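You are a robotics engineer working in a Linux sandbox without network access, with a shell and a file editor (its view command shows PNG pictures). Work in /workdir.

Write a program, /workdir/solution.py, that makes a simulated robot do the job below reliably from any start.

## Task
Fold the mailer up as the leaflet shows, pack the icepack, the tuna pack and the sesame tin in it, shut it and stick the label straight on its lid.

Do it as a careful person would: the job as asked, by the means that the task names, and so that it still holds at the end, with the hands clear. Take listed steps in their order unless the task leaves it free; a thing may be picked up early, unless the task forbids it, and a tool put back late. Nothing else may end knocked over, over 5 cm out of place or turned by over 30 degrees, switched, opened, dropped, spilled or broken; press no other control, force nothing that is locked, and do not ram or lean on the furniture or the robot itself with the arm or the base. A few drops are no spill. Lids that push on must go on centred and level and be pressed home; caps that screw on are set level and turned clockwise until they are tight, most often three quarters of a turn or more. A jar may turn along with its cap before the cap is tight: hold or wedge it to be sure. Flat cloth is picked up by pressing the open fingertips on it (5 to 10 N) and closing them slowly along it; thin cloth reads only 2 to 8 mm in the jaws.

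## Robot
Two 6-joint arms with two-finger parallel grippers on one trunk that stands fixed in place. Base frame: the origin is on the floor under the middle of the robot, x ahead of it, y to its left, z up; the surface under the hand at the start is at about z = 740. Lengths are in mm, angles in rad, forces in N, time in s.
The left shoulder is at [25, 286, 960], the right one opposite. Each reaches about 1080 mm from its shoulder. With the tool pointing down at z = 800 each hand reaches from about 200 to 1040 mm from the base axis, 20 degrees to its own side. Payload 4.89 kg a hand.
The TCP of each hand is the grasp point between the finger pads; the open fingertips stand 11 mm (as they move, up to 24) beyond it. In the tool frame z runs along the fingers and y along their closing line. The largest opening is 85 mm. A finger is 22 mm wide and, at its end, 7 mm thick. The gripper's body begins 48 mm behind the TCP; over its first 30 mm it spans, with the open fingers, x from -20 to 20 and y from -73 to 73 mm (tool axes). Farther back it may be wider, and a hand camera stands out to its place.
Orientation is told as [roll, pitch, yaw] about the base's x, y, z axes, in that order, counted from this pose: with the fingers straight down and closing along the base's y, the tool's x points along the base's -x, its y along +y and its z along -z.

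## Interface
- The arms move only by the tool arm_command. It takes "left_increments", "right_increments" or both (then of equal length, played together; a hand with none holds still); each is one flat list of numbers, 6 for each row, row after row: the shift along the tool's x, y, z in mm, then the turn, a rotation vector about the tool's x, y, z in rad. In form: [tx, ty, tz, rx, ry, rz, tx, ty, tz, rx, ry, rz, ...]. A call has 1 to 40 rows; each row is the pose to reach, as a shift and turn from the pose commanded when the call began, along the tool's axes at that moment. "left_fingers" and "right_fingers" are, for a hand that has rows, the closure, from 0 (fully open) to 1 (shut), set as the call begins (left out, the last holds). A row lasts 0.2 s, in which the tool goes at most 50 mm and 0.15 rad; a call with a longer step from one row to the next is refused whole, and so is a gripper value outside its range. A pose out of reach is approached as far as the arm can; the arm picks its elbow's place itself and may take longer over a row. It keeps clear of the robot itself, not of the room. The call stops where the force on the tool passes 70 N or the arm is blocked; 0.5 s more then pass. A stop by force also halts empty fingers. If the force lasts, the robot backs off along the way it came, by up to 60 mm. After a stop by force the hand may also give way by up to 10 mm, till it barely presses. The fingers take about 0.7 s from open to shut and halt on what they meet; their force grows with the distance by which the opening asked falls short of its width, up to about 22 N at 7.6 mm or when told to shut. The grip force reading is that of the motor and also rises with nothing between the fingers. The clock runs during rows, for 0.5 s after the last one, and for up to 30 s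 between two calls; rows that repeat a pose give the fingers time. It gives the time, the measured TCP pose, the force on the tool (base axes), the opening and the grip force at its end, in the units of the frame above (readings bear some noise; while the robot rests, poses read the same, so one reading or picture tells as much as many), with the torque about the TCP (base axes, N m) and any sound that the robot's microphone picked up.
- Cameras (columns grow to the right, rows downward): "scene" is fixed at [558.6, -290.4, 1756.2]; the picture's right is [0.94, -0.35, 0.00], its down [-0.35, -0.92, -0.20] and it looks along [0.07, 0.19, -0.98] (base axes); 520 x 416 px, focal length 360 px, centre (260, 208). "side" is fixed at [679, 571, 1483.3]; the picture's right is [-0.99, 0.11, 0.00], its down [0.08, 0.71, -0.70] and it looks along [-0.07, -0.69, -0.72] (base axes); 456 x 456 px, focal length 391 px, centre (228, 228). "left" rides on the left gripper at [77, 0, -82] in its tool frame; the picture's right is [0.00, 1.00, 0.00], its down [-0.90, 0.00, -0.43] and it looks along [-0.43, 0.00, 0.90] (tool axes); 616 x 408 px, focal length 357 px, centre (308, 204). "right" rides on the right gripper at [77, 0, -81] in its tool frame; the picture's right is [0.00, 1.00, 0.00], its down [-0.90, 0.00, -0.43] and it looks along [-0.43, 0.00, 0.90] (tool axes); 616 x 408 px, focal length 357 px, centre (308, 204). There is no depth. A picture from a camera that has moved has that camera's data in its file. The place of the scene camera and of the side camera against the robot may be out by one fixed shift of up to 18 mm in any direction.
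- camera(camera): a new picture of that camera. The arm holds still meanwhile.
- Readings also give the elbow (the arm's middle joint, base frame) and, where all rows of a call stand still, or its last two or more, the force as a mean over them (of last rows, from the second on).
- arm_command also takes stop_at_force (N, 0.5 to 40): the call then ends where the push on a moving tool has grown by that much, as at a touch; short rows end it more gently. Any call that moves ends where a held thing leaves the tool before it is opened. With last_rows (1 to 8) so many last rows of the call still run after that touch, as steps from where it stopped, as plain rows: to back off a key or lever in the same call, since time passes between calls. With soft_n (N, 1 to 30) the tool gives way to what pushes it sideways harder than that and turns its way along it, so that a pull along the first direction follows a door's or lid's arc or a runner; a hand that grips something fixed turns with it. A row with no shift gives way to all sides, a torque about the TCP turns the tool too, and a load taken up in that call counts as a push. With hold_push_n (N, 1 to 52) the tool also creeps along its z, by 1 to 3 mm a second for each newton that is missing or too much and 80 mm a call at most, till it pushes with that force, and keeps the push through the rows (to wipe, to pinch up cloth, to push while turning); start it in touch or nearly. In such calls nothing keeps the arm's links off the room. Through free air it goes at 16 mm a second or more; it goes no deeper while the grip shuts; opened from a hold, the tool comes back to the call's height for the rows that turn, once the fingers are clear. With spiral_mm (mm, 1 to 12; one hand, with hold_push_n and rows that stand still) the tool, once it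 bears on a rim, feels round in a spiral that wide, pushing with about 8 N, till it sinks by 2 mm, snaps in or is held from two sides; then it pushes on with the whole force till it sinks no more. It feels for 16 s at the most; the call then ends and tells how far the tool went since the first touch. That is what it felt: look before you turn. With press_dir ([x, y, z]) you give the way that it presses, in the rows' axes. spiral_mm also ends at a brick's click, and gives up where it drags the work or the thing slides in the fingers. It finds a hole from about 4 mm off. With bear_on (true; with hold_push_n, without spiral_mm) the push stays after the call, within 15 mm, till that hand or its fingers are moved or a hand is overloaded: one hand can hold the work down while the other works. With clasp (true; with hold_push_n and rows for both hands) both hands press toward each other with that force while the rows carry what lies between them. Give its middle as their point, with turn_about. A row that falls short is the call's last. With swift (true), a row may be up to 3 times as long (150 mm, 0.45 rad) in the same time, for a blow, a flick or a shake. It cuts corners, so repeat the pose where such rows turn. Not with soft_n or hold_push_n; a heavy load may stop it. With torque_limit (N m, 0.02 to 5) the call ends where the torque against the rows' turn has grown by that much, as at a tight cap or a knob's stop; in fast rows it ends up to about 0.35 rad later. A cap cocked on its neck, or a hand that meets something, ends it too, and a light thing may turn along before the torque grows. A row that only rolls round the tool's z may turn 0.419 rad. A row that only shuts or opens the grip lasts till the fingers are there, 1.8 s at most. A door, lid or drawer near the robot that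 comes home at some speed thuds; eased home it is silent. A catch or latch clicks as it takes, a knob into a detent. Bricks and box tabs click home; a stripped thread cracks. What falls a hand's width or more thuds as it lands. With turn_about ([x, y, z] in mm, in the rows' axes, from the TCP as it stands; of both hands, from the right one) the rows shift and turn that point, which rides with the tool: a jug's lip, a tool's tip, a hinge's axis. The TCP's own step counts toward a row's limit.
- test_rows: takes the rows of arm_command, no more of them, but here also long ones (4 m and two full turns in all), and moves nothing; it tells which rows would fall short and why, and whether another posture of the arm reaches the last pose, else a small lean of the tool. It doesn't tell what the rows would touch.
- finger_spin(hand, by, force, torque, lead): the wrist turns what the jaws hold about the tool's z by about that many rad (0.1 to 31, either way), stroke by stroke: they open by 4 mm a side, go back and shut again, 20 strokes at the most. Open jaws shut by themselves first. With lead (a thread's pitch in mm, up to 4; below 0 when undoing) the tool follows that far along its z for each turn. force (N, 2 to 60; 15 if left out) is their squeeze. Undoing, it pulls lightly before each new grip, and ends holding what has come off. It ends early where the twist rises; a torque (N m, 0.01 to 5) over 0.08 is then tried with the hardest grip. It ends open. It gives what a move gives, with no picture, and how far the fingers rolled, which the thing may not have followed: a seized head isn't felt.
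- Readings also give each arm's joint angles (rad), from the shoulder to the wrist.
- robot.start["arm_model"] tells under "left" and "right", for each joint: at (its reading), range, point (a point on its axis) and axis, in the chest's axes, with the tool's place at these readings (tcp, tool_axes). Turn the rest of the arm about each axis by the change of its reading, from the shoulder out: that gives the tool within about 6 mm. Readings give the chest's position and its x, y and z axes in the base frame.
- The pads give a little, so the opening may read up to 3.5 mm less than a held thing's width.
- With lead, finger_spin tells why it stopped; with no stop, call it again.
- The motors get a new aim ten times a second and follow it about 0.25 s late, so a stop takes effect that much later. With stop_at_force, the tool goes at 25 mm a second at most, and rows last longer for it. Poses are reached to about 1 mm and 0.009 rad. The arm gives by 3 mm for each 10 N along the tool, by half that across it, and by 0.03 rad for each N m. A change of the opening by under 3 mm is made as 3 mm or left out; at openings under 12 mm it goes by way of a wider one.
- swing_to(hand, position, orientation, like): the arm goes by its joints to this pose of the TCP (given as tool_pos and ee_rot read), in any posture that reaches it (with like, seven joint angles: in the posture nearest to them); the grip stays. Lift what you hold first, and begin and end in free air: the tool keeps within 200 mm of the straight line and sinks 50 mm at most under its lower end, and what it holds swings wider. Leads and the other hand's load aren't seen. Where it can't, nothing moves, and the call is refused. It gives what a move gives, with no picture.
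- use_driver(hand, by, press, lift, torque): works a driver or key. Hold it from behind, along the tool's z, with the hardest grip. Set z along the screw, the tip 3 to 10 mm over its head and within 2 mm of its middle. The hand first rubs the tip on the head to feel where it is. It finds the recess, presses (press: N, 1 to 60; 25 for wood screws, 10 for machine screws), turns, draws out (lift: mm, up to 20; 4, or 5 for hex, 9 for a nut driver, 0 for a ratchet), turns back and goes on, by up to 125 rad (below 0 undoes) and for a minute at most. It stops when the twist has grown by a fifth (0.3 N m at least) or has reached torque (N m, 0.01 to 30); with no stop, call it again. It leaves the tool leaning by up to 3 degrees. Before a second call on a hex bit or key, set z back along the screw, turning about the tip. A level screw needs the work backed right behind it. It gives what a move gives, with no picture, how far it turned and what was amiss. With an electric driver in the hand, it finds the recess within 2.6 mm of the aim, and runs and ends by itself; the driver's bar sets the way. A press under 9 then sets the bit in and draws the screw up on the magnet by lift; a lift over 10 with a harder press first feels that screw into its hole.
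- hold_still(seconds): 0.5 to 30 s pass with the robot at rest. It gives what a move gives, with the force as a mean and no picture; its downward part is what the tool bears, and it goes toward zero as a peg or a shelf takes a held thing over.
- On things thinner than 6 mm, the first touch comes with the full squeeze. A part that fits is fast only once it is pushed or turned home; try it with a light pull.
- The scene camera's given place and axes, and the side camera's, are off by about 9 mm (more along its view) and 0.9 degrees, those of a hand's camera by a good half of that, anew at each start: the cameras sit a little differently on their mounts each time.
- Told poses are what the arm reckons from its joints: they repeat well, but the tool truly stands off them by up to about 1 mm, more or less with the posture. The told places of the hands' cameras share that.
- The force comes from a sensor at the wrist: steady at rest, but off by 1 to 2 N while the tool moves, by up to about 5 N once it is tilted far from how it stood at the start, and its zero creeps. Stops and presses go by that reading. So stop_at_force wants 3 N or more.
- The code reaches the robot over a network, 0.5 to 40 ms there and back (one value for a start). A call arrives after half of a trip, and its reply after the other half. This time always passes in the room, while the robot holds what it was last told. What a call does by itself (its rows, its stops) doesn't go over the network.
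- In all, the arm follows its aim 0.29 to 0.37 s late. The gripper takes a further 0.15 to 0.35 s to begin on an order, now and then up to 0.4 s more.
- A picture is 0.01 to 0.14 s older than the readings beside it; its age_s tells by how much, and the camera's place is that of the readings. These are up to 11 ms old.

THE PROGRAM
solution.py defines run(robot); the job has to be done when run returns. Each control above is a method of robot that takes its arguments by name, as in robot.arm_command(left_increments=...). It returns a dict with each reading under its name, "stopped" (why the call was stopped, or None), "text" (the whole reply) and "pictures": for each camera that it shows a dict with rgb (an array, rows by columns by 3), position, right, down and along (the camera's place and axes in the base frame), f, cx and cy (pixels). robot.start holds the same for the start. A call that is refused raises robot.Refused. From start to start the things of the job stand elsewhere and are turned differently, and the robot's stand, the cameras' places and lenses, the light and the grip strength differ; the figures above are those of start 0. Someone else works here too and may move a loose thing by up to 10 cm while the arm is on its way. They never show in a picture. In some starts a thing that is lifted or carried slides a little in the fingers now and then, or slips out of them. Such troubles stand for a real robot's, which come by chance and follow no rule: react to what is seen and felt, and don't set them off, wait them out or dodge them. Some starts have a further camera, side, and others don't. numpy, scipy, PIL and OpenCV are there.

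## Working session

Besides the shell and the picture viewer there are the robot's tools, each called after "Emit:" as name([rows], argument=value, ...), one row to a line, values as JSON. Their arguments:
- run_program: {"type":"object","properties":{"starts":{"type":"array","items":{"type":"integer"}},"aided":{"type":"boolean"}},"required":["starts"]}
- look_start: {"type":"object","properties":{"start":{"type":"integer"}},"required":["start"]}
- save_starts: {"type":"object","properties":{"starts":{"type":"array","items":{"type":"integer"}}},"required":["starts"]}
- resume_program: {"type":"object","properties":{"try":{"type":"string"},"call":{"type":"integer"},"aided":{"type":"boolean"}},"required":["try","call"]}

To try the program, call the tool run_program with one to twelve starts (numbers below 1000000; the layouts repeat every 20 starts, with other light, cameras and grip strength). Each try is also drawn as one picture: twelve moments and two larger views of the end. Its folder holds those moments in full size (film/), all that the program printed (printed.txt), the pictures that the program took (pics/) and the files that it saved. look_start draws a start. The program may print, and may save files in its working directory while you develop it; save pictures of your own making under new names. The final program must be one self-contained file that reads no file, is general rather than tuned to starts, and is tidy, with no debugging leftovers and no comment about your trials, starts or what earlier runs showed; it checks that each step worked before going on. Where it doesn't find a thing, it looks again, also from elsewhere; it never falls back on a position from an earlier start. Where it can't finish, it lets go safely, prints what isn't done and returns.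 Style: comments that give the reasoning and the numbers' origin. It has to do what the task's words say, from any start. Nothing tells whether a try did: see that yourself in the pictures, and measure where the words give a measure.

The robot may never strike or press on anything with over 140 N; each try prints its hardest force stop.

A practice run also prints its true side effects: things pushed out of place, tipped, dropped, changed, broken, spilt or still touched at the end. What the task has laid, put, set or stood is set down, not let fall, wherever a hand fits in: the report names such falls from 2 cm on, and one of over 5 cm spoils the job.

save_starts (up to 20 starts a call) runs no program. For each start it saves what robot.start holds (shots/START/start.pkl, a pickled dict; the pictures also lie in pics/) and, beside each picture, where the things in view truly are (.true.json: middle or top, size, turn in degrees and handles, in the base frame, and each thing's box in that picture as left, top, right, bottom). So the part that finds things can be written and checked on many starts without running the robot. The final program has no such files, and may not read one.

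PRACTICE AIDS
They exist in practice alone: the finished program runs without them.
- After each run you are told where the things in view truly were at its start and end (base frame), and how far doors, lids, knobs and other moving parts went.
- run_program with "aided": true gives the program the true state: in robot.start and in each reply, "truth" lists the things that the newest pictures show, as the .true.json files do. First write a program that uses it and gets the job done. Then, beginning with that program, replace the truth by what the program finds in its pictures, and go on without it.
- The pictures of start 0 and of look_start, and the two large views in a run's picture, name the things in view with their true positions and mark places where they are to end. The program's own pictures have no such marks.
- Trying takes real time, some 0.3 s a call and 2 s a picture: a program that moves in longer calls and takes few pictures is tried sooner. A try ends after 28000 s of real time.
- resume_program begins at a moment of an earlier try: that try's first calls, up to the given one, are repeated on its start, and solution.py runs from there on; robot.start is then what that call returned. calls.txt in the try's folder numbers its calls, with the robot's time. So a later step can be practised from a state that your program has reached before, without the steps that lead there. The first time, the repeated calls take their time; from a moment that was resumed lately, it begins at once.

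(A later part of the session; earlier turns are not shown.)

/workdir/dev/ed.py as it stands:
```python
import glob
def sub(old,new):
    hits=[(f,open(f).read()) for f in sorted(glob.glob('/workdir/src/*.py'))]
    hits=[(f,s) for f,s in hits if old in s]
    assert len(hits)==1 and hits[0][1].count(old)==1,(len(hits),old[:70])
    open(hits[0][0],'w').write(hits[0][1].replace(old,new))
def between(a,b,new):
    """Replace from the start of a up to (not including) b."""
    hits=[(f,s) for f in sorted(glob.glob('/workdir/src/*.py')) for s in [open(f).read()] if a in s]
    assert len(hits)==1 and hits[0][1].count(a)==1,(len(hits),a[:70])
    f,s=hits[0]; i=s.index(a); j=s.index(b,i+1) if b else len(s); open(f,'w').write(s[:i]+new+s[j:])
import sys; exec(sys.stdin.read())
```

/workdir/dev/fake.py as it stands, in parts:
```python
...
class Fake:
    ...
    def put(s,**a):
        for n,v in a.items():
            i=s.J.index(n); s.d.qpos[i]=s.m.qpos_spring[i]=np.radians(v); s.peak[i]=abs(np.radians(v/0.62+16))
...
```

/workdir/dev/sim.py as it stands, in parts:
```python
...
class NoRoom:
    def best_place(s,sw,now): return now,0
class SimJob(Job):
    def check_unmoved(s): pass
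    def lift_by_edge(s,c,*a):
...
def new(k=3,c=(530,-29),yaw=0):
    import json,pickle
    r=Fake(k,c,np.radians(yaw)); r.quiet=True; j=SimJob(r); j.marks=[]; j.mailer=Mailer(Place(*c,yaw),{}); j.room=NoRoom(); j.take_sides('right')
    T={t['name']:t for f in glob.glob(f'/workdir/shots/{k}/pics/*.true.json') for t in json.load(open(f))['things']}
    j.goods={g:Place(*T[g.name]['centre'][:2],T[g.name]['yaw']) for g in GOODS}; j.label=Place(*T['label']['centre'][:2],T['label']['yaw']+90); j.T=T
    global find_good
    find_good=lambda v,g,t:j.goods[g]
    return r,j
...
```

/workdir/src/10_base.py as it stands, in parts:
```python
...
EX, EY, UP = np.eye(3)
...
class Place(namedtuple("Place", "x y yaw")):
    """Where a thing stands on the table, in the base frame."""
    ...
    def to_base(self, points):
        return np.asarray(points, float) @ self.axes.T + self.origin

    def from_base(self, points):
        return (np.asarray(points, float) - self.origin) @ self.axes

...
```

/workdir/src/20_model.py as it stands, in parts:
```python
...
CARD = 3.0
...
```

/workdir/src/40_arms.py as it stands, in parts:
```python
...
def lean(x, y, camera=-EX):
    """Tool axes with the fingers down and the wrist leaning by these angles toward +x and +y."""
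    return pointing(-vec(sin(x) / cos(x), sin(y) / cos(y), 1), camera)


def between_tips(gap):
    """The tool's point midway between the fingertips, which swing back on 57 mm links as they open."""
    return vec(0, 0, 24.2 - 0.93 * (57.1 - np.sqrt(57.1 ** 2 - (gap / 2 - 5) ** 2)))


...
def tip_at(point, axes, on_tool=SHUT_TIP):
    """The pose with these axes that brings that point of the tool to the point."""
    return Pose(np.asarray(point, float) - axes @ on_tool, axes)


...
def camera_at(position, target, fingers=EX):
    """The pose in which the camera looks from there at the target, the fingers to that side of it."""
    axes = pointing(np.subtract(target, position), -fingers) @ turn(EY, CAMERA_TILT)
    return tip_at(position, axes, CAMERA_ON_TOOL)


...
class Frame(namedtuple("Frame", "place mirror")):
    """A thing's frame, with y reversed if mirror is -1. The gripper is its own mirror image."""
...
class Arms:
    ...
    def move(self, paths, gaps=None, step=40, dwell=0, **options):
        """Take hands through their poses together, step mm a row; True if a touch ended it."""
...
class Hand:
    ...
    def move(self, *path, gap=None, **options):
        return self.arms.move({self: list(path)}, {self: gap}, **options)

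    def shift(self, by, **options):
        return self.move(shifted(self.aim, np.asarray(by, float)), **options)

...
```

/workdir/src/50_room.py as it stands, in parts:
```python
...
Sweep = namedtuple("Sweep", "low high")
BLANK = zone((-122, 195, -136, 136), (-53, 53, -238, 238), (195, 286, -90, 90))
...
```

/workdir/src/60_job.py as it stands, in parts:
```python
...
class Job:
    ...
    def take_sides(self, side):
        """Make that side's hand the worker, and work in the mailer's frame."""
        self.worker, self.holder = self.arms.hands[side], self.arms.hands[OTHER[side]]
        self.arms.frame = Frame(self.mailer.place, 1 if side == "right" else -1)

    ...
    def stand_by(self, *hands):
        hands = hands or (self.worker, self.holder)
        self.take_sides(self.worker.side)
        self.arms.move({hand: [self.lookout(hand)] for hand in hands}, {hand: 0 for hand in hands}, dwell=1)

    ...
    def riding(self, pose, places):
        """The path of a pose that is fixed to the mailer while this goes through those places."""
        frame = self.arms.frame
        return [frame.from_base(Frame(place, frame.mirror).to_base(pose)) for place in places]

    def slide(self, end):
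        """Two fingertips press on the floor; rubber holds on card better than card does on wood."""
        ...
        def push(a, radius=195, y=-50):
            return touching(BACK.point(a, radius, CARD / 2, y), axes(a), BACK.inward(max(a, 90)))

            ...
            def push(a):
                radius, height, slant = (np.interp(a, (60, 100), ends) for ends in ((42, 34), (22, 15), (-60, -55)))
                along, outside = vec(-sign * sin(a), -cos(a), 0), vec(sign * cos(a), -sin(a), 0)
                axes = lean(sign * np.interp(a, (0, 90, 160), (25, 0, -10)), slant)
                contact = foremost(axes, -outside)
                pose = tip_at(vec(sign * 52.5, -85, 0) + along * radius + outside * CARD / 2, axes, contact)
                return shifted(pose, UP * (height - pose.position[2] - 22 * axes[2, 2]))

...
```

```bash
cd /workdir && python3 dev/ed.py <<'EOF'
between('    def slide(self, end):','    def make_room','''    def slide(self, end):
        """Two fingertips press on the floor; rubber holds on card better than card does on wood."""
        start, side = self.mailer.place, self.worker.side
        self.take_sides("left" if start.y > 0 else "right")
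        worker, frame = self.worker, self.arms.frame
        aside = Frame(Place(0, 0, 0), frame.mirror).to_base(camera_at((480, 420, 500), (600, 420, 0)))
        # Leaning toward the front keeps the wrist off the lid, once that stands up.
        axes = lean(-8, 0)
        poses = [tip_at((-h / 5, 0, CARD + h), axes, between_tips(70)) for h in (260, 30, 8, 1)]
        self.arms.move({worker: poses[:1], self.holder: [frame.from_base(aside)]}, dwell=1)
        self.check_unmoved(25)
        worker.move(*poses[1:], gap=70)
        worker.push(8, -UP, dwell=5)
        way = self.room.way(start, end, Sweep(BLANK, BLANK))
        worker.push(8, -UP, *self.riding(worker.aim, way), step=12, dwell=1)
        worker.shift(UP * 30, step=10)
        self.mailer = self.mailer._replace(place=end)
        self.take_sides(worker.side)
        worker.move(poses[0])
        self.take_sides(side)

''')
EOF
sed -i 's/    def check_unmoved(s): pass/    def check_unmoved(s,*a): pass/; s/    def bring_blank_to_work(s).*/    def first_place(s): return "right",s.mailer.place/; s/    def best_place(s,sw,now): return now,0/    def best_place(s,sw,now): return now,0\n    def way(s,a,b,sw): return [b]/' dev/sim.py; grep -n "def \|quiet" dev/fake.py | head -40
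python3 dev/sim.py <<'EOF'
r,j=new(); r.quiet=False
r.put(BW=99,FW=85,Lfe=85,Lbe=85,Rfe=85,Rbe=85); j.stand_by()
j.slide(j.mailer.place); j.stand_by()
EOF
```

```text
6:def mir(p): return [(x,-y) for x,y in p]
21:def hand_boxes(gap):
26:        def bar(n,a,b,hx,hw):
34:def where():
41:    def __init__(s,k=3,c=(530,-29),yaw=0.,extra=''):
45:        def body(n):
59:        s.t=0; s.n=0; s.place(); s.st=st; s.start=s.reply(None); s.start['arm_model']=st['arm_model']; s.start['chest position']=st['chest position']; s.shots=[]; s.quiet=False
60:    def put(s,**a):
63:    def latch(s,*names):
65:    def place(s):
72:    def step(s):
81:    def clear(s):
87:    def links(s):
99:    def reply(s,stop):
108:    def camera(s,camera): return {'truth':s.reply(None)['truth'],'pictures':{}}
109:    def hold_still(s,seconds): return s.reply(None)
110:    def arm_command(s,**a):
126:        bad={k:round(v,1) for k,v in s.hit.items() if not s.quiet or v>0.6 or not('pad' in k or 'backing' in k)}
129:    def draw(s,name='',views=((-150,30),(-90,5),(180,5),(180,89))):
```

```bash
cd /workdir && sed -n 81,128p dev/fake.py; dev/build dev
```

```text
    def clear(s):
        n=len(hand_boxes(0))+1; G=[s.m.geom(i) for i in range(s.m.ngeom)]; Lg=[g.id for g in G if g.name[:2]=='l.']; Rg=[g.id for g in G if g.name[:2]=='r.']
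        for a in Lg+Rg:
            for b,nm in [(0,'table'),(s.m.geom('base').id,'base')]+([(b,s.m.geom(b).name) for b in Rg] if a in Lg else []):
                d=mujoco.mj_geomDistance(s.m,s.d,a,b,0.01,None)*1e3
                if d<(5 if '.' in nm else 1.5 if 'pad' not in s.m.geom(a).name and 'backing' not in s.m.geom(a).name else -1.5): k=s.m.geom(a).name.rsplit('.',1)[0]+'>'+nm; s.hit[k]=max(s.hit.get(k,-9),-d)
    def links(s):
        B={}
        for h in s.arm:
            p,R,P,A=s.arm[h].fk(s.q[h]); B[h]=[(P[3],85),(P[4],62),(P[5],55),((P[5]+p)/2+0,45),(P[3]*.7+P[2]*.3,50),(P[3]*.35+P[2]*.65,50),(P[2],75),(p+R@np.array([82,0,-101]),25)]
            for i,(c,r) in enumerate(B[h][:5]):
                d=r-(c[2]-740)
                if d>0: s.hit[f'{h[0]}.link{i}>table']=max(s.hit.get(f'{h[0]}.link{i}>table',0),d)
            if abs(np.sin(s.q[h][4]))<0.12: s.hit[h[0]+'.SINGULAR']=1
        d=max(r+r2-np.linalg.norm(c-c2)-(25 if i==0 else 0)-(25 if j==0 else 0) for i,(c,r) in enumerate(B['left']) for j,(c2,r2) in enumerate(B['right']))
        if d>-10: s.hit['arm>arm']=max(s.hit.get('arm>arm',-99),d)
        s.trace.append({h:(s.pose[h],s.gap[h]) for h in s.arm})
    trace=[]
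    def reply(s,stop):
        r={'stopped':stop,'text':'','clock':s.t,'pictures':{}}
        for h in s.arm:
            p,R=s.pose[h]; r[h+'_tool_pos']=list(p); r[h+'_ee_rot']=list(Rot.from_matrix(R@R0).as_euler('xyz')); r[h+'_contact_force']=[0,0,0]; r[h+'_finger_gap']=round(s.gap[h],1)
            q=s.q[h]; r[h+'_joint angles']=[q[0],q[1],0,*q[2:]]
        import __main__; N={v:k for k,v in __main__.SHORT.items()}
        r['truth']=[{'name':N[n],'now':np.degrees(s.d.qpos[i])} for i,n in enumerate(s.J)]+[{'name':'mailer','centre':list(s.c+[0,0,1]),'yaw':np.degrees(np.arctan2(s.M[1,0],s.M[0,0]))-90,'tilt':0}]
        for t in r['truth'][:-1]: t['name']=t['name']
        return r
    def camera(s,camera): return {'truth':s.reply(None)['truth'],'pictures':{}}
    def hold_still(s,seconds): return s.reply(None)
    def arm_command(s,**a):
        s.n+=1; s.hit={}; rows={h:np.reshape(a[h+'_increments'],(-1,6)) for h in s.arm if h+'_increments' in a}; p0=dict(s.pose); stop=None
        want={h:85*(1-a[h+'_fingers']) if h+'_fingers' in a else s.gap[h] for h in s.arm}; prev={h:np.zeros(6) for h in rows}; N=len(next(iter(rows.values())))
        for i in list(range(N))+[N-1]*2:
            for k in range(1,26):
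                for h in rows:
                    v=prev[h]+(rows[h][i]-prev[h])*k/25; p,R=p0[h]; s.pose[h]=(p+R@v[:3],R@Rot.from_rotvec(v[3:]).as_matrix()); s.gap[h]+=np.clip(want[h]-s.gap[h],-1,1)
                s.place(); s.step()
                if 'stop_at_force' in a and max([0]+[v for k,v in s.hit.items() if k[0]==h[0]])>0.3: stop='touch'; break
                if 'stop_at_force' in a and s.pose[h][0][2]+s.pose[h][1][2,2]*21.5<741 and rows[h][-1,2]>3: stop='touch'; break
            if stop: break
            s.t+=0.2; s.clear()
            for h in rows:
                prev[h]=rows[h][i]; s.q[h],e=s.arm[h].ik(*s.pose[h],s.q[h])
                if e>1: s.hit[h[0]+'.REACH']=max(s.hit.get(h[0]+'.REACH',0),e)
            s.links()
        bad={k:round(v,1) for k,v in s.hit.items() if not s.quiet or v>0.6 or not('pad' in k or 'backing' in k)}
        if bad: print('   call',s.n,where(),' '.join(f'{k}:{v}' for k,v in bad.items()))
        return s.reply(stop)
loads
```

Emit:
run_program(starts=[20,22,32,37], aided=true)

```text
start 20: the program ran to its end; ended at 299 s after 137 calls; force stops 0; side effects: none; picture: runs/052_start20/film.png
truly, at the start (base frame, mm): mailer middle [672.0, -151.0, 741.0], turned -91.0 degrees; icepack middle [584.0, 214.0, 752.0], turned 107.0 degrees; mailer inside top [676.0, -151.0, 743.0], turned -91.0 degrees; tuna pack middle [743.0, 262.0, 752.0], turned 107.0 degrees; sesame tin middle [664.0, 238.0, 752.0], turned 107.0 degrees; label middle [756.0, -445.0, 815.0], turned -79.0 degrees; mailer right inner wall middle [668.0, -350.0, 741.0], turned to -0.0 degrees (shut 90.0, open 0.0); mailer right wall top middle [669.0, -313.0, 741.0], turned to -0.0 degrees (shut 90.0, open 0.0); mailer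 right front ear middle [585.0, -257.0, 741.0], turned to -0.0 degrees (shut 90.0, open 0.0); mailer right outer wall middle [669.0, -275.0, 741.0], turned to -0.0 degrees (shut 90.0, open 0.0); mailer right back ear middle [755.0, -261.0, 741.0], turned to 0.0 degrees (shut 90.0, open 0.0); goods tray middle [664.0, 238.0, 744.0], turned 107.0 degrees; label feeder middle [815.0, -434.0, 777.0], turned -79.0 degrees; mailer front wall middle [586.0, -149.0, 741.0], turned to 0.0 degrees (shut 90.0, open 0.0); mailer back wall middle [759.0, -153.0, 741.0], turned to -0.0 degrees (shut 90.0, open 0.0); mailer right lid wing middle [841.0, -258.0, 741.0], turned to 0.0 degrees (shut 90.0, open 0.0)
truly, at the end (base frame, mm): mailer middle [572.0, -148.0, 741.0], turned -96.0 degrees; icepack middle [584.0, 214.0, 752.0], turned 107.0 degrees; mailer inside top [576.0, -148.0, 743.0], turned -96.0 degrees; tuna pack middle [743.0, 262.0, 752.0], turned 107.0 degrees; sesame tin middle [664.0, 238.0, 752.0], turned 107.0 degrees; label middle [756.0, -445.0, 815.0], turned -79.0 degrees; mailer right lid wing middle [622.0, -256.0, 860.0], turned to 0.0 degrees (shut 90.0, open 0.0); mailer tuck flap middle [637.0, -154.0, 942.0], turned to 0.4 degrees (shut 90.0, open 0.0); mailer left lid wing middle [642.0, -51.0, 860.0], turned to 0.8 degrees (shut 90.0, open 0.0); mailer lid middle [632.0, -154.0, 861.0], turned to 1.1 degrees (shut 90.0, open 0.0); mailer right front ear middle [503.0, -248.0, 774.0], turned to -10.2 degrees (shut 90.0, open 0.0); mailer right back ear middle [623.0, -260.0, 774.0], turned to -18.7 degrees (shut 90.0, open 0.0); mailer left front ear middle [524.0, -35.0, 774.0], turned to -10.2 degrees (shut 90.0, open 0.0); mailer front wall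 middle [517.0, -142.0, 776.0], turned to 84.0 degrees (shut 90.0, open 0.0); mailer right outer wall middle [560.0, -270.0, 741.0], turned to 0.0 degrees (shut 90.0, open 0.0); mailer right wall top middle [556.0, -309.0, 742.0], turned to 1.1 degrees (shut 90.0, open 0.0)
truly, parts that move: mailer right inner wall turns from 90 (shut) to 0 (open) degrees: -0 at the start, -0 to -0 on the way, -0 at the end; mailer right wall top turns from 90 (shut) to 0 (open) degrees: -0 at the start, -0 to 2.6 on the way, 1.1 at the end; mailer right front ear turns from 90 (shut) to 0 (open) degrees: -0 at the start, -27.6 to 1.1 on the way, -10.2 at the end; mailer right outer wall turns from 90 (shut) to 0 (open) degrees: -0 at the start, -0.1 to 0.7 on the way, 0 at the end; mailer right back ear turns from 90 (shut) to 0 (open) degrees: 0 at the start, -42 to 0 on the way, -18.7 at the end; mailer front wall turns from 90 (shut) to 0 (open) degrees: 0 at the start, 0 to 149.1 on the way, 84 at the end; mailer back wall turns from 90 (shut) to 0 (open) degrees: -0 at the start, -0 to 152.5 on the way, 85.3 at the end; mailer right lid wing turns from 90 (shut) to 0 (open) degrees: 0 at the start, 0 to 0 on the way, 0 at the end
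  !! SETBACK the edge slipped off the finger
  !! SETBACK the right hand fell short of its pose
  !! SETBACK the right hand fell short of its pose
  !! SETBACK the right hand fell short of its pose
Stopped: the right hand fell short of its pose. Not done: folding, packing, shutting, labelling.

start 22: the program ran to its end; ended at 974 s after 464 calls; force stops 0; side effects: none; picture: runs/052_start22/film.png
truly, at the start (base frame, mm): mailer middle [442.0, 150.0, 741.0], turned -91.0 degrees; icepack middle [605.0, 452.0, 752.0], turned -138.0 degrees; mailer inside top [446.0, 149.0, 743.0], turned -91.0 degrees; tuna pack middle [493.0, 574.0, 752.0], turned -138.0 degrees; sesame tin middle [549.0, 513.0, 752.0], turned -138.0 degrees; label middle [582.0, -248.0, 815.0], turned -59.0 degrees; mailer right outer wall middle [440.0, 26.0, 741.0], turned to -0.0 degrees (shut 90.0, open 0.0); mailer right back ear middle [525.0, 41.0, 741.0], turned to 0.0 degrees (shut 90.0, open 0.0); mailer right wall top middle [439.0, -12.0, 741.0], turned to -0.0 degrees (shut 90.0, open 0.0); mailer right inner wall middle [439.0, -50.0, 741.0], turned to -0.0 degrees (shut 90.0, open 0.0); mailer right front ear middle [355.0, 43.0, 741.0], turned to -0.0 degrees (shut 90.0, open 0.0); mailer back wall middle [528.0, 148.0, 741.0], turned to -0.0 degrees (shut 90.0, open 0.0); mailer right lid wing middle [611.0, 44.0, 741.0], turned to 0.0 degrees (shut 90.0, open 0.0); mailer front wall middle [356.0, 151.0, 741.0], turned to -0.0 degrees (shut 90.0, open 0.0); mailer lid middle [613.0, 147.0, 741.0], turned to -0.0 degrees (shut 90.0, open 0.0); mailer left back ear middle [528.0, 256.0, 741.0], turned to 0.0 degrees (shut 90.0, open 0.0)
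truly, at the end (base frame, mm): mailer middle [504.0, 191.0, 741.0], turned -90.0 degrees; icepack middle [504.0, 196.0, 751.0], turned -91.0 degrees; mailer inside top [508.0, 191.0, 743.0], turned -90.0 degrees; tuna pack middle [505.0, 190.0, 767.0], turned -91.0 degrees; sesame tin middle [505.0, 192.0, 783.0], turned -127.0 degrees; label middle [503.0, 171.0, 811.0], turned -91.0 degrees; mailer left wall top middle [505.0, 276.0, 811.0], turned to 90.4 degrees (shut 90.0, open 0.0); mailer right wall top middle [503.0, 106.0, 812.0], turned to 87.3 degrees (shut 90.0, open 0.0); mailer left lid wing middle [507.0, 267.0, 784.0], turned to 92.1 degrees (shut 90.0, open 0.0); mailer left front ear middle [476.0, 276.0, 775.0], turned to 89.5 degrees (shut 90.0, open 0.0); mailer right front ear middle [474.0, 106.0, 775.0], turned to 89.5 degrees (shut 90.0, open 0.0); mailer right lid wing middle [506.0, 116.0, 784.0], turned to 94.3 degrees (shut 90.0, open 0.0); mailer left outer wall middle [505.0, 280.0, 777.0], turned to 89.6 degrees (shut 90.0, open 0.0); mailer left inner wall middle [505.0, 272.0, 777.0], turned to 89.0 degrees (shut 90.0, open 0.0); mailer right outer wall middle [503.0, 103.0, 777.0], turned to 89.6 degrees (shut 90.0, open 0.0); mailer right inner wall middle [503.0, 110.0, 778.0], turned to 92.1 degrees (shut 90.0, open 0.0)
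truly, parts that move: mailer right outer wall turns from 90 (shut) to 0 (open) degrees: -0 at the start, -0.1 to 90.3 on the way, 89.6 at the end; mailer right back ear turns from 90 (shut) to 0 (open) degrees: 0 at the start, -48.4 to 158.6 on the way, 89.5 at the end; mailer right wall top turns from 90 (shut) to 0 (open) degrees: -0 at the start, -0 to 98.3 on the way, 87.3 at the end; mailer right inner wall turns from 90 (shut) to 0 (open) degrees: -0 at the start, -0 to 109.2 on the way, 92.1 at the end; mailer right front ear turns from 90 (shut) to 0 (open) degrees: -0 at the start, -27.2 to 158.2 on the way, 89.5 at the end; mailer back wall turns from 90 (shut) to 0 (open) degrees: -0 at the start, -0 to 154.3 on the way, 91.1 at the end; mailer right lid wing turns from 90 (shut) to 0 (open) degrees: 0 at the start, -0.3 to 168.6 on the way, 94.3 at the end; mailer front wall turns from 90 (shut) to 0 (open) degrees: -0 at the start, -0 to 148.9 on the way, 89.3 at the end
The mailer is folded, packed, shut and labelled.

start 32: the program ran to its end; ended at 216 s after 85 calls; force stops 0; side effects: none; picture: runs/052_start32/film.png
truly, at the start (base frame, mm): mailer middle [751.0, 49.0, 741.0], turned -139.0 degrees; icepack middle [678.0, 361.0, 752.0], turned 179.0 degrees; mailer inside top [754.0, 46.0, 743.0], turned -139.0 degrees; tuna pack middle [682.0, 527.0, 752.0], turned 179.0 degrees; sesame tin middle [680.0, 444.0, 752.0], turned 179.0 degrees; label middle [760.0, -329.0, 815.0], turned -73.0 degrees; goods tray middle [680.0, 444.0, 744.0], turned 179.0 degrees; mailer right inner wall middle [602.0, -83.0, 741.0], turned to 0.0 degrees (shut 90.0, open 0.0); mailer right wall top middle [630.0, -58.0, 741.0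], turned to -0.0 degrees (shut 90.0, open 0.0); mailer right outer wall middle [659.0, -33.0, 741.0], turned to -0.0 degrees (shut 90.0, open 0.0); mailer right back ear middle [727.0, -86.0, 741.0], turned to 0.0 degrees (shut 90.0, open 0.0); mailer right front ear middle [614.0, 42.0, 741.0], turned to -0.0 degrees (shut 90.0, open 0.0); mailer right lid wing middle [787.0, -147.0, 741.0], turned to 0.0 degrees (shut 90.0, open 0.0); mailer back wall middle [809.0, -16.0, 741.0], turned to -0.0 degrees (shut 90.0, open 0.0); mailer front wall middle [694.0, 114.0, 741.0], turned to 0.0 degrees (shut 90.0, open 0.0); label feeder middle [817.0, -311.0, 777.0], turned -73.0 degrees
truly, at the end (base frame, mm): mailer middle [620.0, 44.0, 742.0], turned -107.0 degrees; icepack middle [678.0, 361.0, 752.0], turned 179.0 degrees; mailer inside top [624.0, 43.0, 743.0], turned -107.0 degrees; tuna pack middle [682.0, 527.0, 752.0], turned 179.0 degrees; sesame tin middle [680.0, 444.0, 752.0], turned 179.0 degrees; label middle [760.0, -329.0, 815.0], turned -73.0 degrees; mailer front wall middle [537.0, 69.0, 742.0], turned to 0.0 degrees (shut 90.0, open 0.0); mailer right front ear middle [508.0, -35.0, 742.0], turned to 0.0 degrees (shut 90.0, open 0.0); mailer left front ear middle [569.0, 172.0, 742.0], turned to 0.0 degrees (shut 90.0, open 0.0); mailer right outer wall middle [585.0, -74.0, 742.0], turned to 0.0 degrees (shut 90.0, open 0.0); mailer back wall middle [703.0, 19.0, 742.0], turned to -0.0 degrees (shut 90.0, open 0.0); mailer left outer wall middle [655.0, 163.0, 742.0], turned to 0.0 degrees (shut 90.0, open 0.0); mailer right wall top middle [574.0, -111.0, 742.0], turned to 0.0 degrees (shut 90.0, open 0.0); mailer right back ear middle [671.0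, -83.0, 742.0], turned to 0.0 degrees (shut 90.0, open 0.0); mailer left wall top middle [666.0, 199.0, 742.0], turned to 0.0 degrees (shut 90.0, open 0.0); mailer left back ear middle [732.0, 123.0, 742.0], turned to 0.0 degrees (shut 90.0, open 0.0)
truly, parts that move: mailer right inner wall turns from 90 (shut) to 0 (open) degrees: 0 at the start, 0 to 0 on the way, -0 at the end; mailer right wall top turns from 90 (shut) to 0 (open) degrees: -0 at the start, -0 to -0 on the way, 0 at the end; mailer right outer wall turns from 90 (shut) to 0 (open) degrees: -0 at the start, -0 to -0 on the way, 0 at the end; mailer right back ear turns from 90 (shut) to 0 (open) degrees: 0 at the start, 0 to 0 on the way, 0 at the end; mailer right front ear turns from 90 (shut) to 0 (open) degrees: -0 at the start, -0 to -0 on the way, 0 at the end; mailer right lid wing turns from 90 (shut) to 0 (open) degrees: 0 at the start, 0 to 0 on the way, 0 at the end; mailer back wall turns from 90 (shut) to 0 (open) degrees: -0 at the start, -0 to -0 on the way, -0 at the end; mailer front wall turns from 90 (shut) to 0 (open) degrees: 0 at the start, 0 to 0 on the way, 0 at the end
  !! SETBACK the blank didn't slide
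Stopped: the blank didn't slide. Not done: finding the things, folding, packing, shutting, labelling.

start 37: the program ran to its end; ended at 1016 s after 498 calls; force stops 0; side effects: none; picture: runs/052_start37/film.png
truly, at the start (base frame, mm): mailer middle [514.0, 123.0, 741.0], turned -83.0 degrees; icepack middle [576.0, 483.0, 752.0], turned -91.0 degrees; mailer inside top [518.0, 123.0, 743.0], turned -83.0 degrees; tuna pack middle [410.0, 485.0, 752.0], turned -91.0 degrees; sesame tin middle [493.0, 484.0, 752.0], turned -91.0 degrees; label middle [629.0, -214.0, 815.0], turned -100.0 degrees; mailer right wall top middle [534.0, -38.0, 741.0], turned to -0.0 degrees (shut 90.0, open 0.0); mailer right outer wall middle [529.0, 0.0, 741.0], turned to -0.0 degrees (shut 90.0, open 0.0); mailer right inner wall middle [539.0, -75.0, 741.0], turned to -0.0 degrees (shut 90.0, open 0.0); mailer right back ear middle [612.0, 27.0, 741.0], turned to 0.0 degrees (shut 90.0, open 0.0); mailer right front ear middle [443.0, 5.0, 741.0], turned to -0.0 degrees (shut 90.0, open 0.0); mailer right lid wing middle [696.0, 42.0, 741.0], turned to 0.0 degrees (shut 90.0, open 0.0); goods tray middle [493.0, 484.0, 744.0], turned -91.0 degrees; mailer back wall middle [600.0, 134.0, 741.0], turned to -0.0 degrees (shut 90.0, open 0.0); mailer front wall middle [428.0, 112.0, 741.0], turned to 0.0 degrees (shut 90.0, open 0.0); label feeder middle [688.0, -225.0, 777.0], turned -100.0 degrees
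truly, at the end (base frame, mm): mailer middle [505.0, 119.0, 741.0], turned -95.0 degrees; icepack middle [506.0, 127.0, 751.0], turned -95.0 degrees; mailer inside top [509.0, 119.0, 743.0], turned -95.0 degrees; tuna pack middle [507.0, 119.0, 767.0], turned -95.0 degrees; sesame tin middle [507.0, 120.0, 783.0], turned -95.0 degrees; label middle [503.0, 100.0, 811.0], turned -95.0 degrees; mailer left wall top middle [513.0, 204.0, 812.0], turned to 88.4 degrees (shut 90.0, open 0.0); mailer right wall top middle [498.0, 35.0, 812.0], turned to 85.7 degrees (shut 90.0, open 0.0); mailer left lid wing middle [514.0, 195.0, 784.0], turned to 92.5 degrees (shut 90.0, open 0.0); mailer left front ear middle [484.0, 207.0, 775.0], turned to 89.5 degrees (shut 90.0, open 0.0); mailer right lid wing middle [501.0, 43.0, 784.0], turned to 91.6 degrees (shut 90.0, open 0.0); mailer right front ear middle [469.0, 37.0, 775.0], turned to 89.5 degrees (shut 90.0, open 0.0); mailer left outer wall middle [513.0, 208.0, 777.0], turned to 89.6 degrees (shut 90.0, open 0.0); mailer right outer wall middle [498.0, 31.0, 777.0], turned to 89.6 degrees (shut 90.0, open 0.0); mailer left inner wall middle [512.0, 201.0, 778.0], turned to 91.0 degrees (shut 90.0, open 0.0); mailer right inner wall middle [498.0, 38.0, 778.0], turned to 93.7 degrees (shut 90.0, open 0.0)
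truly, parts that move: mailer right wall top turns from 90 (shut) to 0 (open) degrees: -0 at the start, -0 to 90.7 on the way, 85.7 at the end; mailer right outer wall turns from 90 (shut) to 0 (open) degrees: -0 at the start, -0.1 to 90.3 on the way, 89.6 at the end; mailer right inner wall turns from 90 (shut) to 0 (open) degrees: -0 at the start, -0 to 108.8 on the way, 93.7 at the end; mailer right back ear turns from 90 (shut) to 0 (open) degrees: 0 at the start, -40.9 to 157.3 on the way, 89.5 at the end; mailer right front ear turns from 90 (shut) to 0 (open) degrees: -0 at the start, -26.3 to 160 on the way, 89.5 at the end; mailer right lid wing turns from 90 (shut) to 0 (open) degrees: 0 at the start, -0.1 to 171.4 on the way, 91.6 at the end; mailer back wall turns from 90 (shut) to 0 (open) degrees: -0 at the start, -0 to 152.3 on the way, 91.1 at the end; mailer front wall turns from 90 (shut) to 0 (open) degrees: 0 at the start, 0 to 148.7 on the way, 89.3 at the end
  !! SETBACK the tuna pack isn't in the fingers
The mailer is folded, packed, shut and labelled.
```

```bash
cd /workdir && cat > dev/sum <<'EOF'
#!/bin/bash
# sum [run prefix]: the odd things in each log of that batch
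cd /workdir; p=${1:-$(ls -d runs/* | tail -1 | sed 's/runs.//; s/_.*//')}
for d in runs/${p}*; do echo "#### $d"; python3 - $d <<'PY'
import sys,re
step=''; out=[]
for l in open(sys.argv[1]+'/log.txt'):
    l=l.rstrip()
    if l.startswith('=='): step=l; continue
    odd='SETBACK' in l or 'Traceback' in l or 'Error' in l or ('STOP' in l and 'stopped at a touch' not in l and 'held thing' not in l and 'grown' not in l) or 'seen=False' in l or 'thud' in l or 'Stopped' in l
    if 'look@' in l:
        m=re.search(r'misfit=([\d.]+) ([\d.]+)s',l); odd|=float(m[1])>0.008
        e=re.search(r'err\[([^\]]*)\]',l)
        if e: e=[abs(float(x)) for x in e[1].split()]; odd|=max(e[:2])>2.5 or e[2]>1.2
        odd|=any(abs(int(a)-int(b))>9 for a,b in re.findall(r'=(-?\d+)\((-?\d+)\)',l))
    if odd:
        if step: print(step); step=''
        print(l[:200])
PY
done
EOF
chmod +x dev/sum; dev/sum; grep -n "" runs/052_start32/log.txt | cut -c1-200 | head -70
```

```text
#### runs/052_start20
== fold_back_wall left call 36 t 104.9
   42 lift_by_edge:1054 t118 |l [192 -96 0] F[-1 0 2] g45.9 STOP stopped in row 6 (left hand): the force on the tool changed by as much
== fold_front_wall left call 65 t 165.0
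  look@94 seen=True misfit=0.0023 2.4s [ 573.5 -142.5   -6.4] err[-0.5  0.5 -0.4] front=-103(84) lfe=4(-10) rfe=4(-10)
   101 lift_by_edge:1054 t240 |l [-103 32 16] F[-1 0 2] g45.5 STOP stopped in row 3 (left hand): the force on the tool changed by as much
   108 lift_by_edge:1054 t252 |l [-101 31 18] F[-2 0 1] g45.5 STOP stopped in row 3 (left hand): the force on the tool changed by as much
   115 lift_by_edge:1054 t263 |l [-102 31 16] F[0 0 1] g45.5 STOP stopped in row 2 (left hand): the force on the tool changed by as much
   122 lift_by_edge:1054 t275 |l [-101 31 16] F[0 0 1] g45.5 STOP stopped in row 3 (left hand): the force on the tool changed by as much
  !! SETBACK the edge slipped off the finger
  !! SETBACK the right hand fell short of its pose
  !! SETBACK the right hand fell short of its pose
  !! SETBACK the right hand fell short of its pose
Stopped: the right hand fell short of its pose. Not done: folding, packing, shutting, labelling.
#### runs/052_start22
== fold_back_wall right call 35 t 101.3
   52 lift_by_edge:1054 t131 |r [191 -97 0] F[-1 0 2] g46.0 STOP stopped in row 6 (right hand): the force on the tool changed by as muc
== fold_front_wall right call 75 t 179.1
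   81 lift_by_edge:1054 t192 |r [-105 31 0] F[0 -1 0] g46.0 STOP stopped in row 6 (right hand): the force on the tool changed by as muc
== fold_side_wall right call 181 t 391.9
  look@209 seen=True misfit=0.0068 0.2s [505.1 221.   -4.8] err[ 0.1 -1.   0.2] front=77(90) rfe=79(90) rbe=83(89) rt=92(87)
== icepack left call 253 t 530.6
   263 pick_up:1295 t551 |l [-1 -37 0] F[0 0 2] g68.9 STOP stopped in row 11 (left hand): the force on the tool changed by as muc
   271 pack:1328 t569 |l [0 -38 34] F[0 0 0] g51.9 STOP stopped in row 12 (left hand): the force on the tool changed by as muc
== tuna pack left call 282 t 588.4
   290 pick_up:1295 t606 |l [-2 1 -2] F[1 0 2] g64.5 STOP stopped in row 11 (left hand): the force on the tool changed by as muc
== sesame tin left call 309 t 645.3
   319 pick_up:1295 t664 |l [0 0 -3] F[0 0 2] g66.0 STOP stopped in row 11 (left hand): the force on the tool changed by as muc
== stick_label right call 435 t 899.6
  look@460 seen=True misfit=0.0009 0.2s [504.1 190.2  -0.4] err[ 0.1 -0.8 -0.4] lid=102(92) tuck=77(88)
#### runs/052_start32
  !! SETBACK the blank didn't slide
Stopped: the blank didn't slide. Not done: finding the things, folding, packing, shutting, labelling.
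#### runs/052_start37
== fold_back_wall right call 36 t 103.7
   53 lift_by_edge:1054 t134 |r [192 -96 -1] F[0 0 2] g46.0 STOP stopped in row 6 (right hand): the force on the tool changed by as muc
   62 lift_by_edge:1054 t152 |r [192 -96 -1] F[0 -1 2] g46.0 back=1 STOP stopped in row 6 (right hand): the force on the tool changed by as muc
== fold_front_wall right call 85 t 198.6
   91 lift_by_edge:1054 t211 |r [-106 29 -1] F[1 0 0] g46.3 STOP stopped in row 6 (right hand): the force on the tool changed by as muc
== fold_ears right call 115 t 260.3
  look@125 seen=True misfit=0.0104 4.3s [507.9 143.6   3.7] err[-1.1  0.6 -0.3] front=73(84) lfe=-3(-10) rfe=-2(-10)
== fold_side_wall right call 183 t 393.8
  look@211 seen=True misfit=0.0034 0.2s [508.1  38.    2.8] err[-0.9  1.  -0.2] front=77(90) rfe=75(89) rbe=82(89) rt=93(86)
== icepack left call 255 t 526.5
   263 pick_up:1295 t544 |l [1 -37 0] F[0 0 0] g67.6 STOP stopped in row 11 (left hand): the force on the tool changed by as muc
   271 pack:1328 t561 |l [-1 -38 39] F[0 0 -1] g52.0 STOP stopped in row 10 (left hand): the force on the tool changed by as muc
== tuna pack left call 282 t 579.9
   290 pick_up:1295 t597 |l [-1 0 -2] F[0 0 1] g63.7 STOP stopped in row 11 (left hand): the force on the tool changed by as muc
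  !! SETBACK the tuna pack isn't in the fingers
   326 pick_up:1295 t653 |l [0 0 -2] F[0 0 2] g64.0 STOP stopped in row 11 (left hand): the force on the tool changed by as muc
   334 pack:1328 t672 |l [1 0 28] F[1 0 -2] g48.1 STOP stopped in row 14 (left hand): the force on the tool changed by as muc
== sesame tin left call 345 t 691.2
   361 pack:1328 t725 |l [0 0 43] F[1 0 0] g48.9 STOP stopped in row 7 (left hand): the force on the tool changed by as much
1:   1 look_over_table:852 t2 |l [531 421 419] F[0 -1 0] g0.0 |r [531 -100 419] F[1 -1 -2] g0.0
2:   4 look_over_table:852 t4 |l [531 180 420] F[0 -1 1] g0.0 |r [531 -340 419] F[0 1 -1] g0.0
3:  map_table@2 support=197 [749.3  60.7 -48.6] err[-1.7 11.7  0.4]  
4:  icepack@2 [679.3 360.5  -1.5] ([678.0, 361.0, 752.0], -1.0, 0)
5:  tuna pack@2 [684.  525.3  -1.5] ([682.0, 527.0, 752.0], -1.0, 0)
6:  sesame tin@2 [683.4 440.8 -90. ] ([680.0, 444.0, 752.0], -1.0, 0)
7:  best place [620.  50.   0.] -17.0 edge 550.0
8:  best place [620.  50.   0.] -17.0 edge 550.0
9:   7 slide:992 t25 |l [-51 0 255] F[0 0 0] g0.0 |r [218 480 380] F[0 0 -1] g0.0
10:  check_unmoved@8 support=199 moved 16.3 
11:   9 slide:994 t28 |l [1 0 -3] F[0 1 1] g70.9
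12:   10 slide:995 t30 |l [1 -1 -4] F[-1 1 7] g71.6
13:      moved: mailer [751.0, 49.0, 741.0] -139.0 -> [652.0, 50.0, 741.0] -115.0 tilt 0
14:   11 slide:997 t36 |l [-76 102 -4] F[3 -2 9] g71.6
15:   12 slide:998 t37 |l [-78 103 20] F[0 2 0] g69.8 STOP stopped in row 3 (left hand): the held thing left the tool; the comman
16:   13 slide:998 t38 |l [-76 102 26] F[1 0 0] g69.8
17:   14 slide:1001 t40 |l [-52 0 255] F[0 0 0] g69.8
18:   15 look_over_table:852 t43 |l [532 421 419] F[0 -1 0] g0.0 |r [531 -100 419] F[-1 0 -1] g0.0
19:   18 look_over_table:852 t45 |l [531 181 419] F[0 -1 0] g0.0 |r [531 -340 419] F[0 0 -1] g0.0
20:  map_table@16 support=163 [652.1  57.2 -26.5] err[ 1.1  7.2 -1.5]  
21:  icepack@16 [678.8 360.5  -2.1] ([678.0, 361.0, 752.0], -1.0, 0)
22:  tuna pack@16 [684.  525.3  -2. ] ([682.0, 527.0, 752.0], -1.0, 0)
23:  sesame tin@16 [682.7 441.6 -90. ] ([680.0, 444.0, 752.0], -1.0, 0)
24:  best place [622.5  50.    0. ] -17.0 edge 552.5
25:  best place [622.5  40.    5. ] -21.1 edge 552.5
26:   21 slide:992 t64 |l [-51 0 256] F[-1 1 0] g0.0 |r [106 480 380] F[-1 0 -1] g0.0
27:  check_unmoved@22 support=178 moved 13.5 
28:   23 slide:994 t67 |l [1 0 -3] F[1 0 1] g70.9
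29:   24 slide:995 t69 |l [1 0 -3] F[-1 1 7] g70.9
30:   25 slide:997 t71 |l [-4 5 -3] F[0 1 0] g70.6 STOP stopped in row 5 (left hand): the held thing left the tool; the comman
31:      moved: mailer [647.0, 49.0, 742.0] -114.0 -> [635.0, 47.0, 741.0] -110.0 tilt 0
32:   26 slide:997 t73 |l [-19 18 -4] F[2 -2 9] g71.6
33:   27 slide:998 t74 |l [-22 19 19] F[0 0 0] g69.8 STOP stopped in row 3 (left hand): the held thing left the tool; the comman
34:   28 slide:998 t75 |l [-19 18 26] F[0 0 0] g69.8
35:   29 slide:1001 t77 |l [-50 -1 256] F[0 1 0] g69.8
36:   30 look_over_table:852 t80 |l [533 421 419] F[0 -1 0] g0.0 |r [531 -100 419] F[0 -1 -2] g0.0
37:   33 look_over_table:852 t82 |l [532 181 420] F[0 0 0] g0.0 |r [531 -340 420] F[0 0 -1] g0.0
38:  map_table@31 support=152 [635.2  53.6 -21.8] err[ 1.2  6.6 -1.8]  
39:  icepack@31 [678.4 360.5  -0.9] ([678.0, 361.0, 752.0], -1.0, 0)
40:  tuna pack@31 [684.3 525.2  -1. ] ([682.0, 527.0, 752.0], -1.0, 0)
41:  sesame tin@31 [683.5 441.5 -90. ] ([680.0, 444.0, 752.0], -1.0, 0)
42:  best place [622.5  50.    0. ] -17.0 edge 552.5
43:  best place [622.5  40.    5. ] -20.2 edge 552.5
44:   36 slide:992 t102 |l [-51 -1 256] F[0 0 1] g0.0 |r [81 477 381] F[0 0 -1] g0.0
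45:  check_unmoved@37 support=178 moved 13.1 
46:   38 slide:994 t104 |l [1 0 -3] F[0 0 0] g70.9
47:   39 slide:995 t107 |l [1 0 -4] F[-1 0 8] g71.6
48:   40 slide:997 t109 |l [-8 7 -4] F[2 -2 8] g71.6
49:   41 slide:998 t111 |l [-10 7 23] F[0 0 0] g70.9
50:   42 slide:1001 t113 |l [-51 0 255] F[0 0 0] g70.9
51:   43 look_over_table:852 t116 |l [531 421 418] F[0 -1 1] g0.0 |r [531 -100 419] F[-1 -1 -2] g0.0
52:   46 look_over_table:852 t118 |l [531 181 419] F[0 -1 1] g0.0 |r [531 -340 419] F[0 0 -1] g0.0
53:  map_table@44 support=160 [627.7  52.4 -19.7] err[ 1.7  7.4 -1.7]  
54:  icepack@44 [678.9 360.5  -2. ] ([678.0, 361.0, 752.0], -1.0, 0)
55:  tuna pack@44 [684.5 525.1  -1.5] ([682.0, 527.0, 752.0], -1.0, 0)
56:  sesame tin@44 [683.7 441.2 -90. ] ([680.0, 444.0, 752.0], -1.0, 0)
57:  best place [622.5  50.    0. ] -17.0 edge 552.5
58:  best place [622.5  40.    5. ] -19.4 edge 552.5
59:   49 slide:992 t136 |l [-50 0 256] F[-1 0 1] g0.0 |r [70 477 381] F[-1 0 -2] g0.0
60:  check_unmoved@50 support=176 moved 13.0 
61:   51 slide:994 t139 |l [2 0 -3] F[0 1 2] g70.6
62:   52 slide:995 t141 |l [2 0 -4] F[-1 1 7] g70.9
63:   53 slide:997 t143 |l [-2 2 -4] F[2 -2 8] g71.3
64:   54 slide:998 t144 |l [-3 3 23] F[0 0 0] g69.8
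65:   55 slide:1001 t146 |l [-52 0 255] F[0 1 0] g69.8
66:   56 look_over_table:852 t149 |l [532 420 419] F[0 -1 0] g0.0 |r [531 -100 419] F[0 -1 -2] g0.0
67:   59 look_over_table:852 t151 |l [531 179 419] F[0 0 0] g0.0 |r [531 -340 420] F[0 0 -2] g0.0
68:  map_table@57 support=164 [625.   51.3 -19.2] err[ 1.   6.3 -1.2]  
69:  icepack@57 [678.9 360.9  -1.1] ([678.0, 361.0, 752.0], -1.0, 0)
70:  tuna pack@57 [684.9 525.6  -1.9] ([682.0, 527.0, 752.0], -1.0, 0)
```

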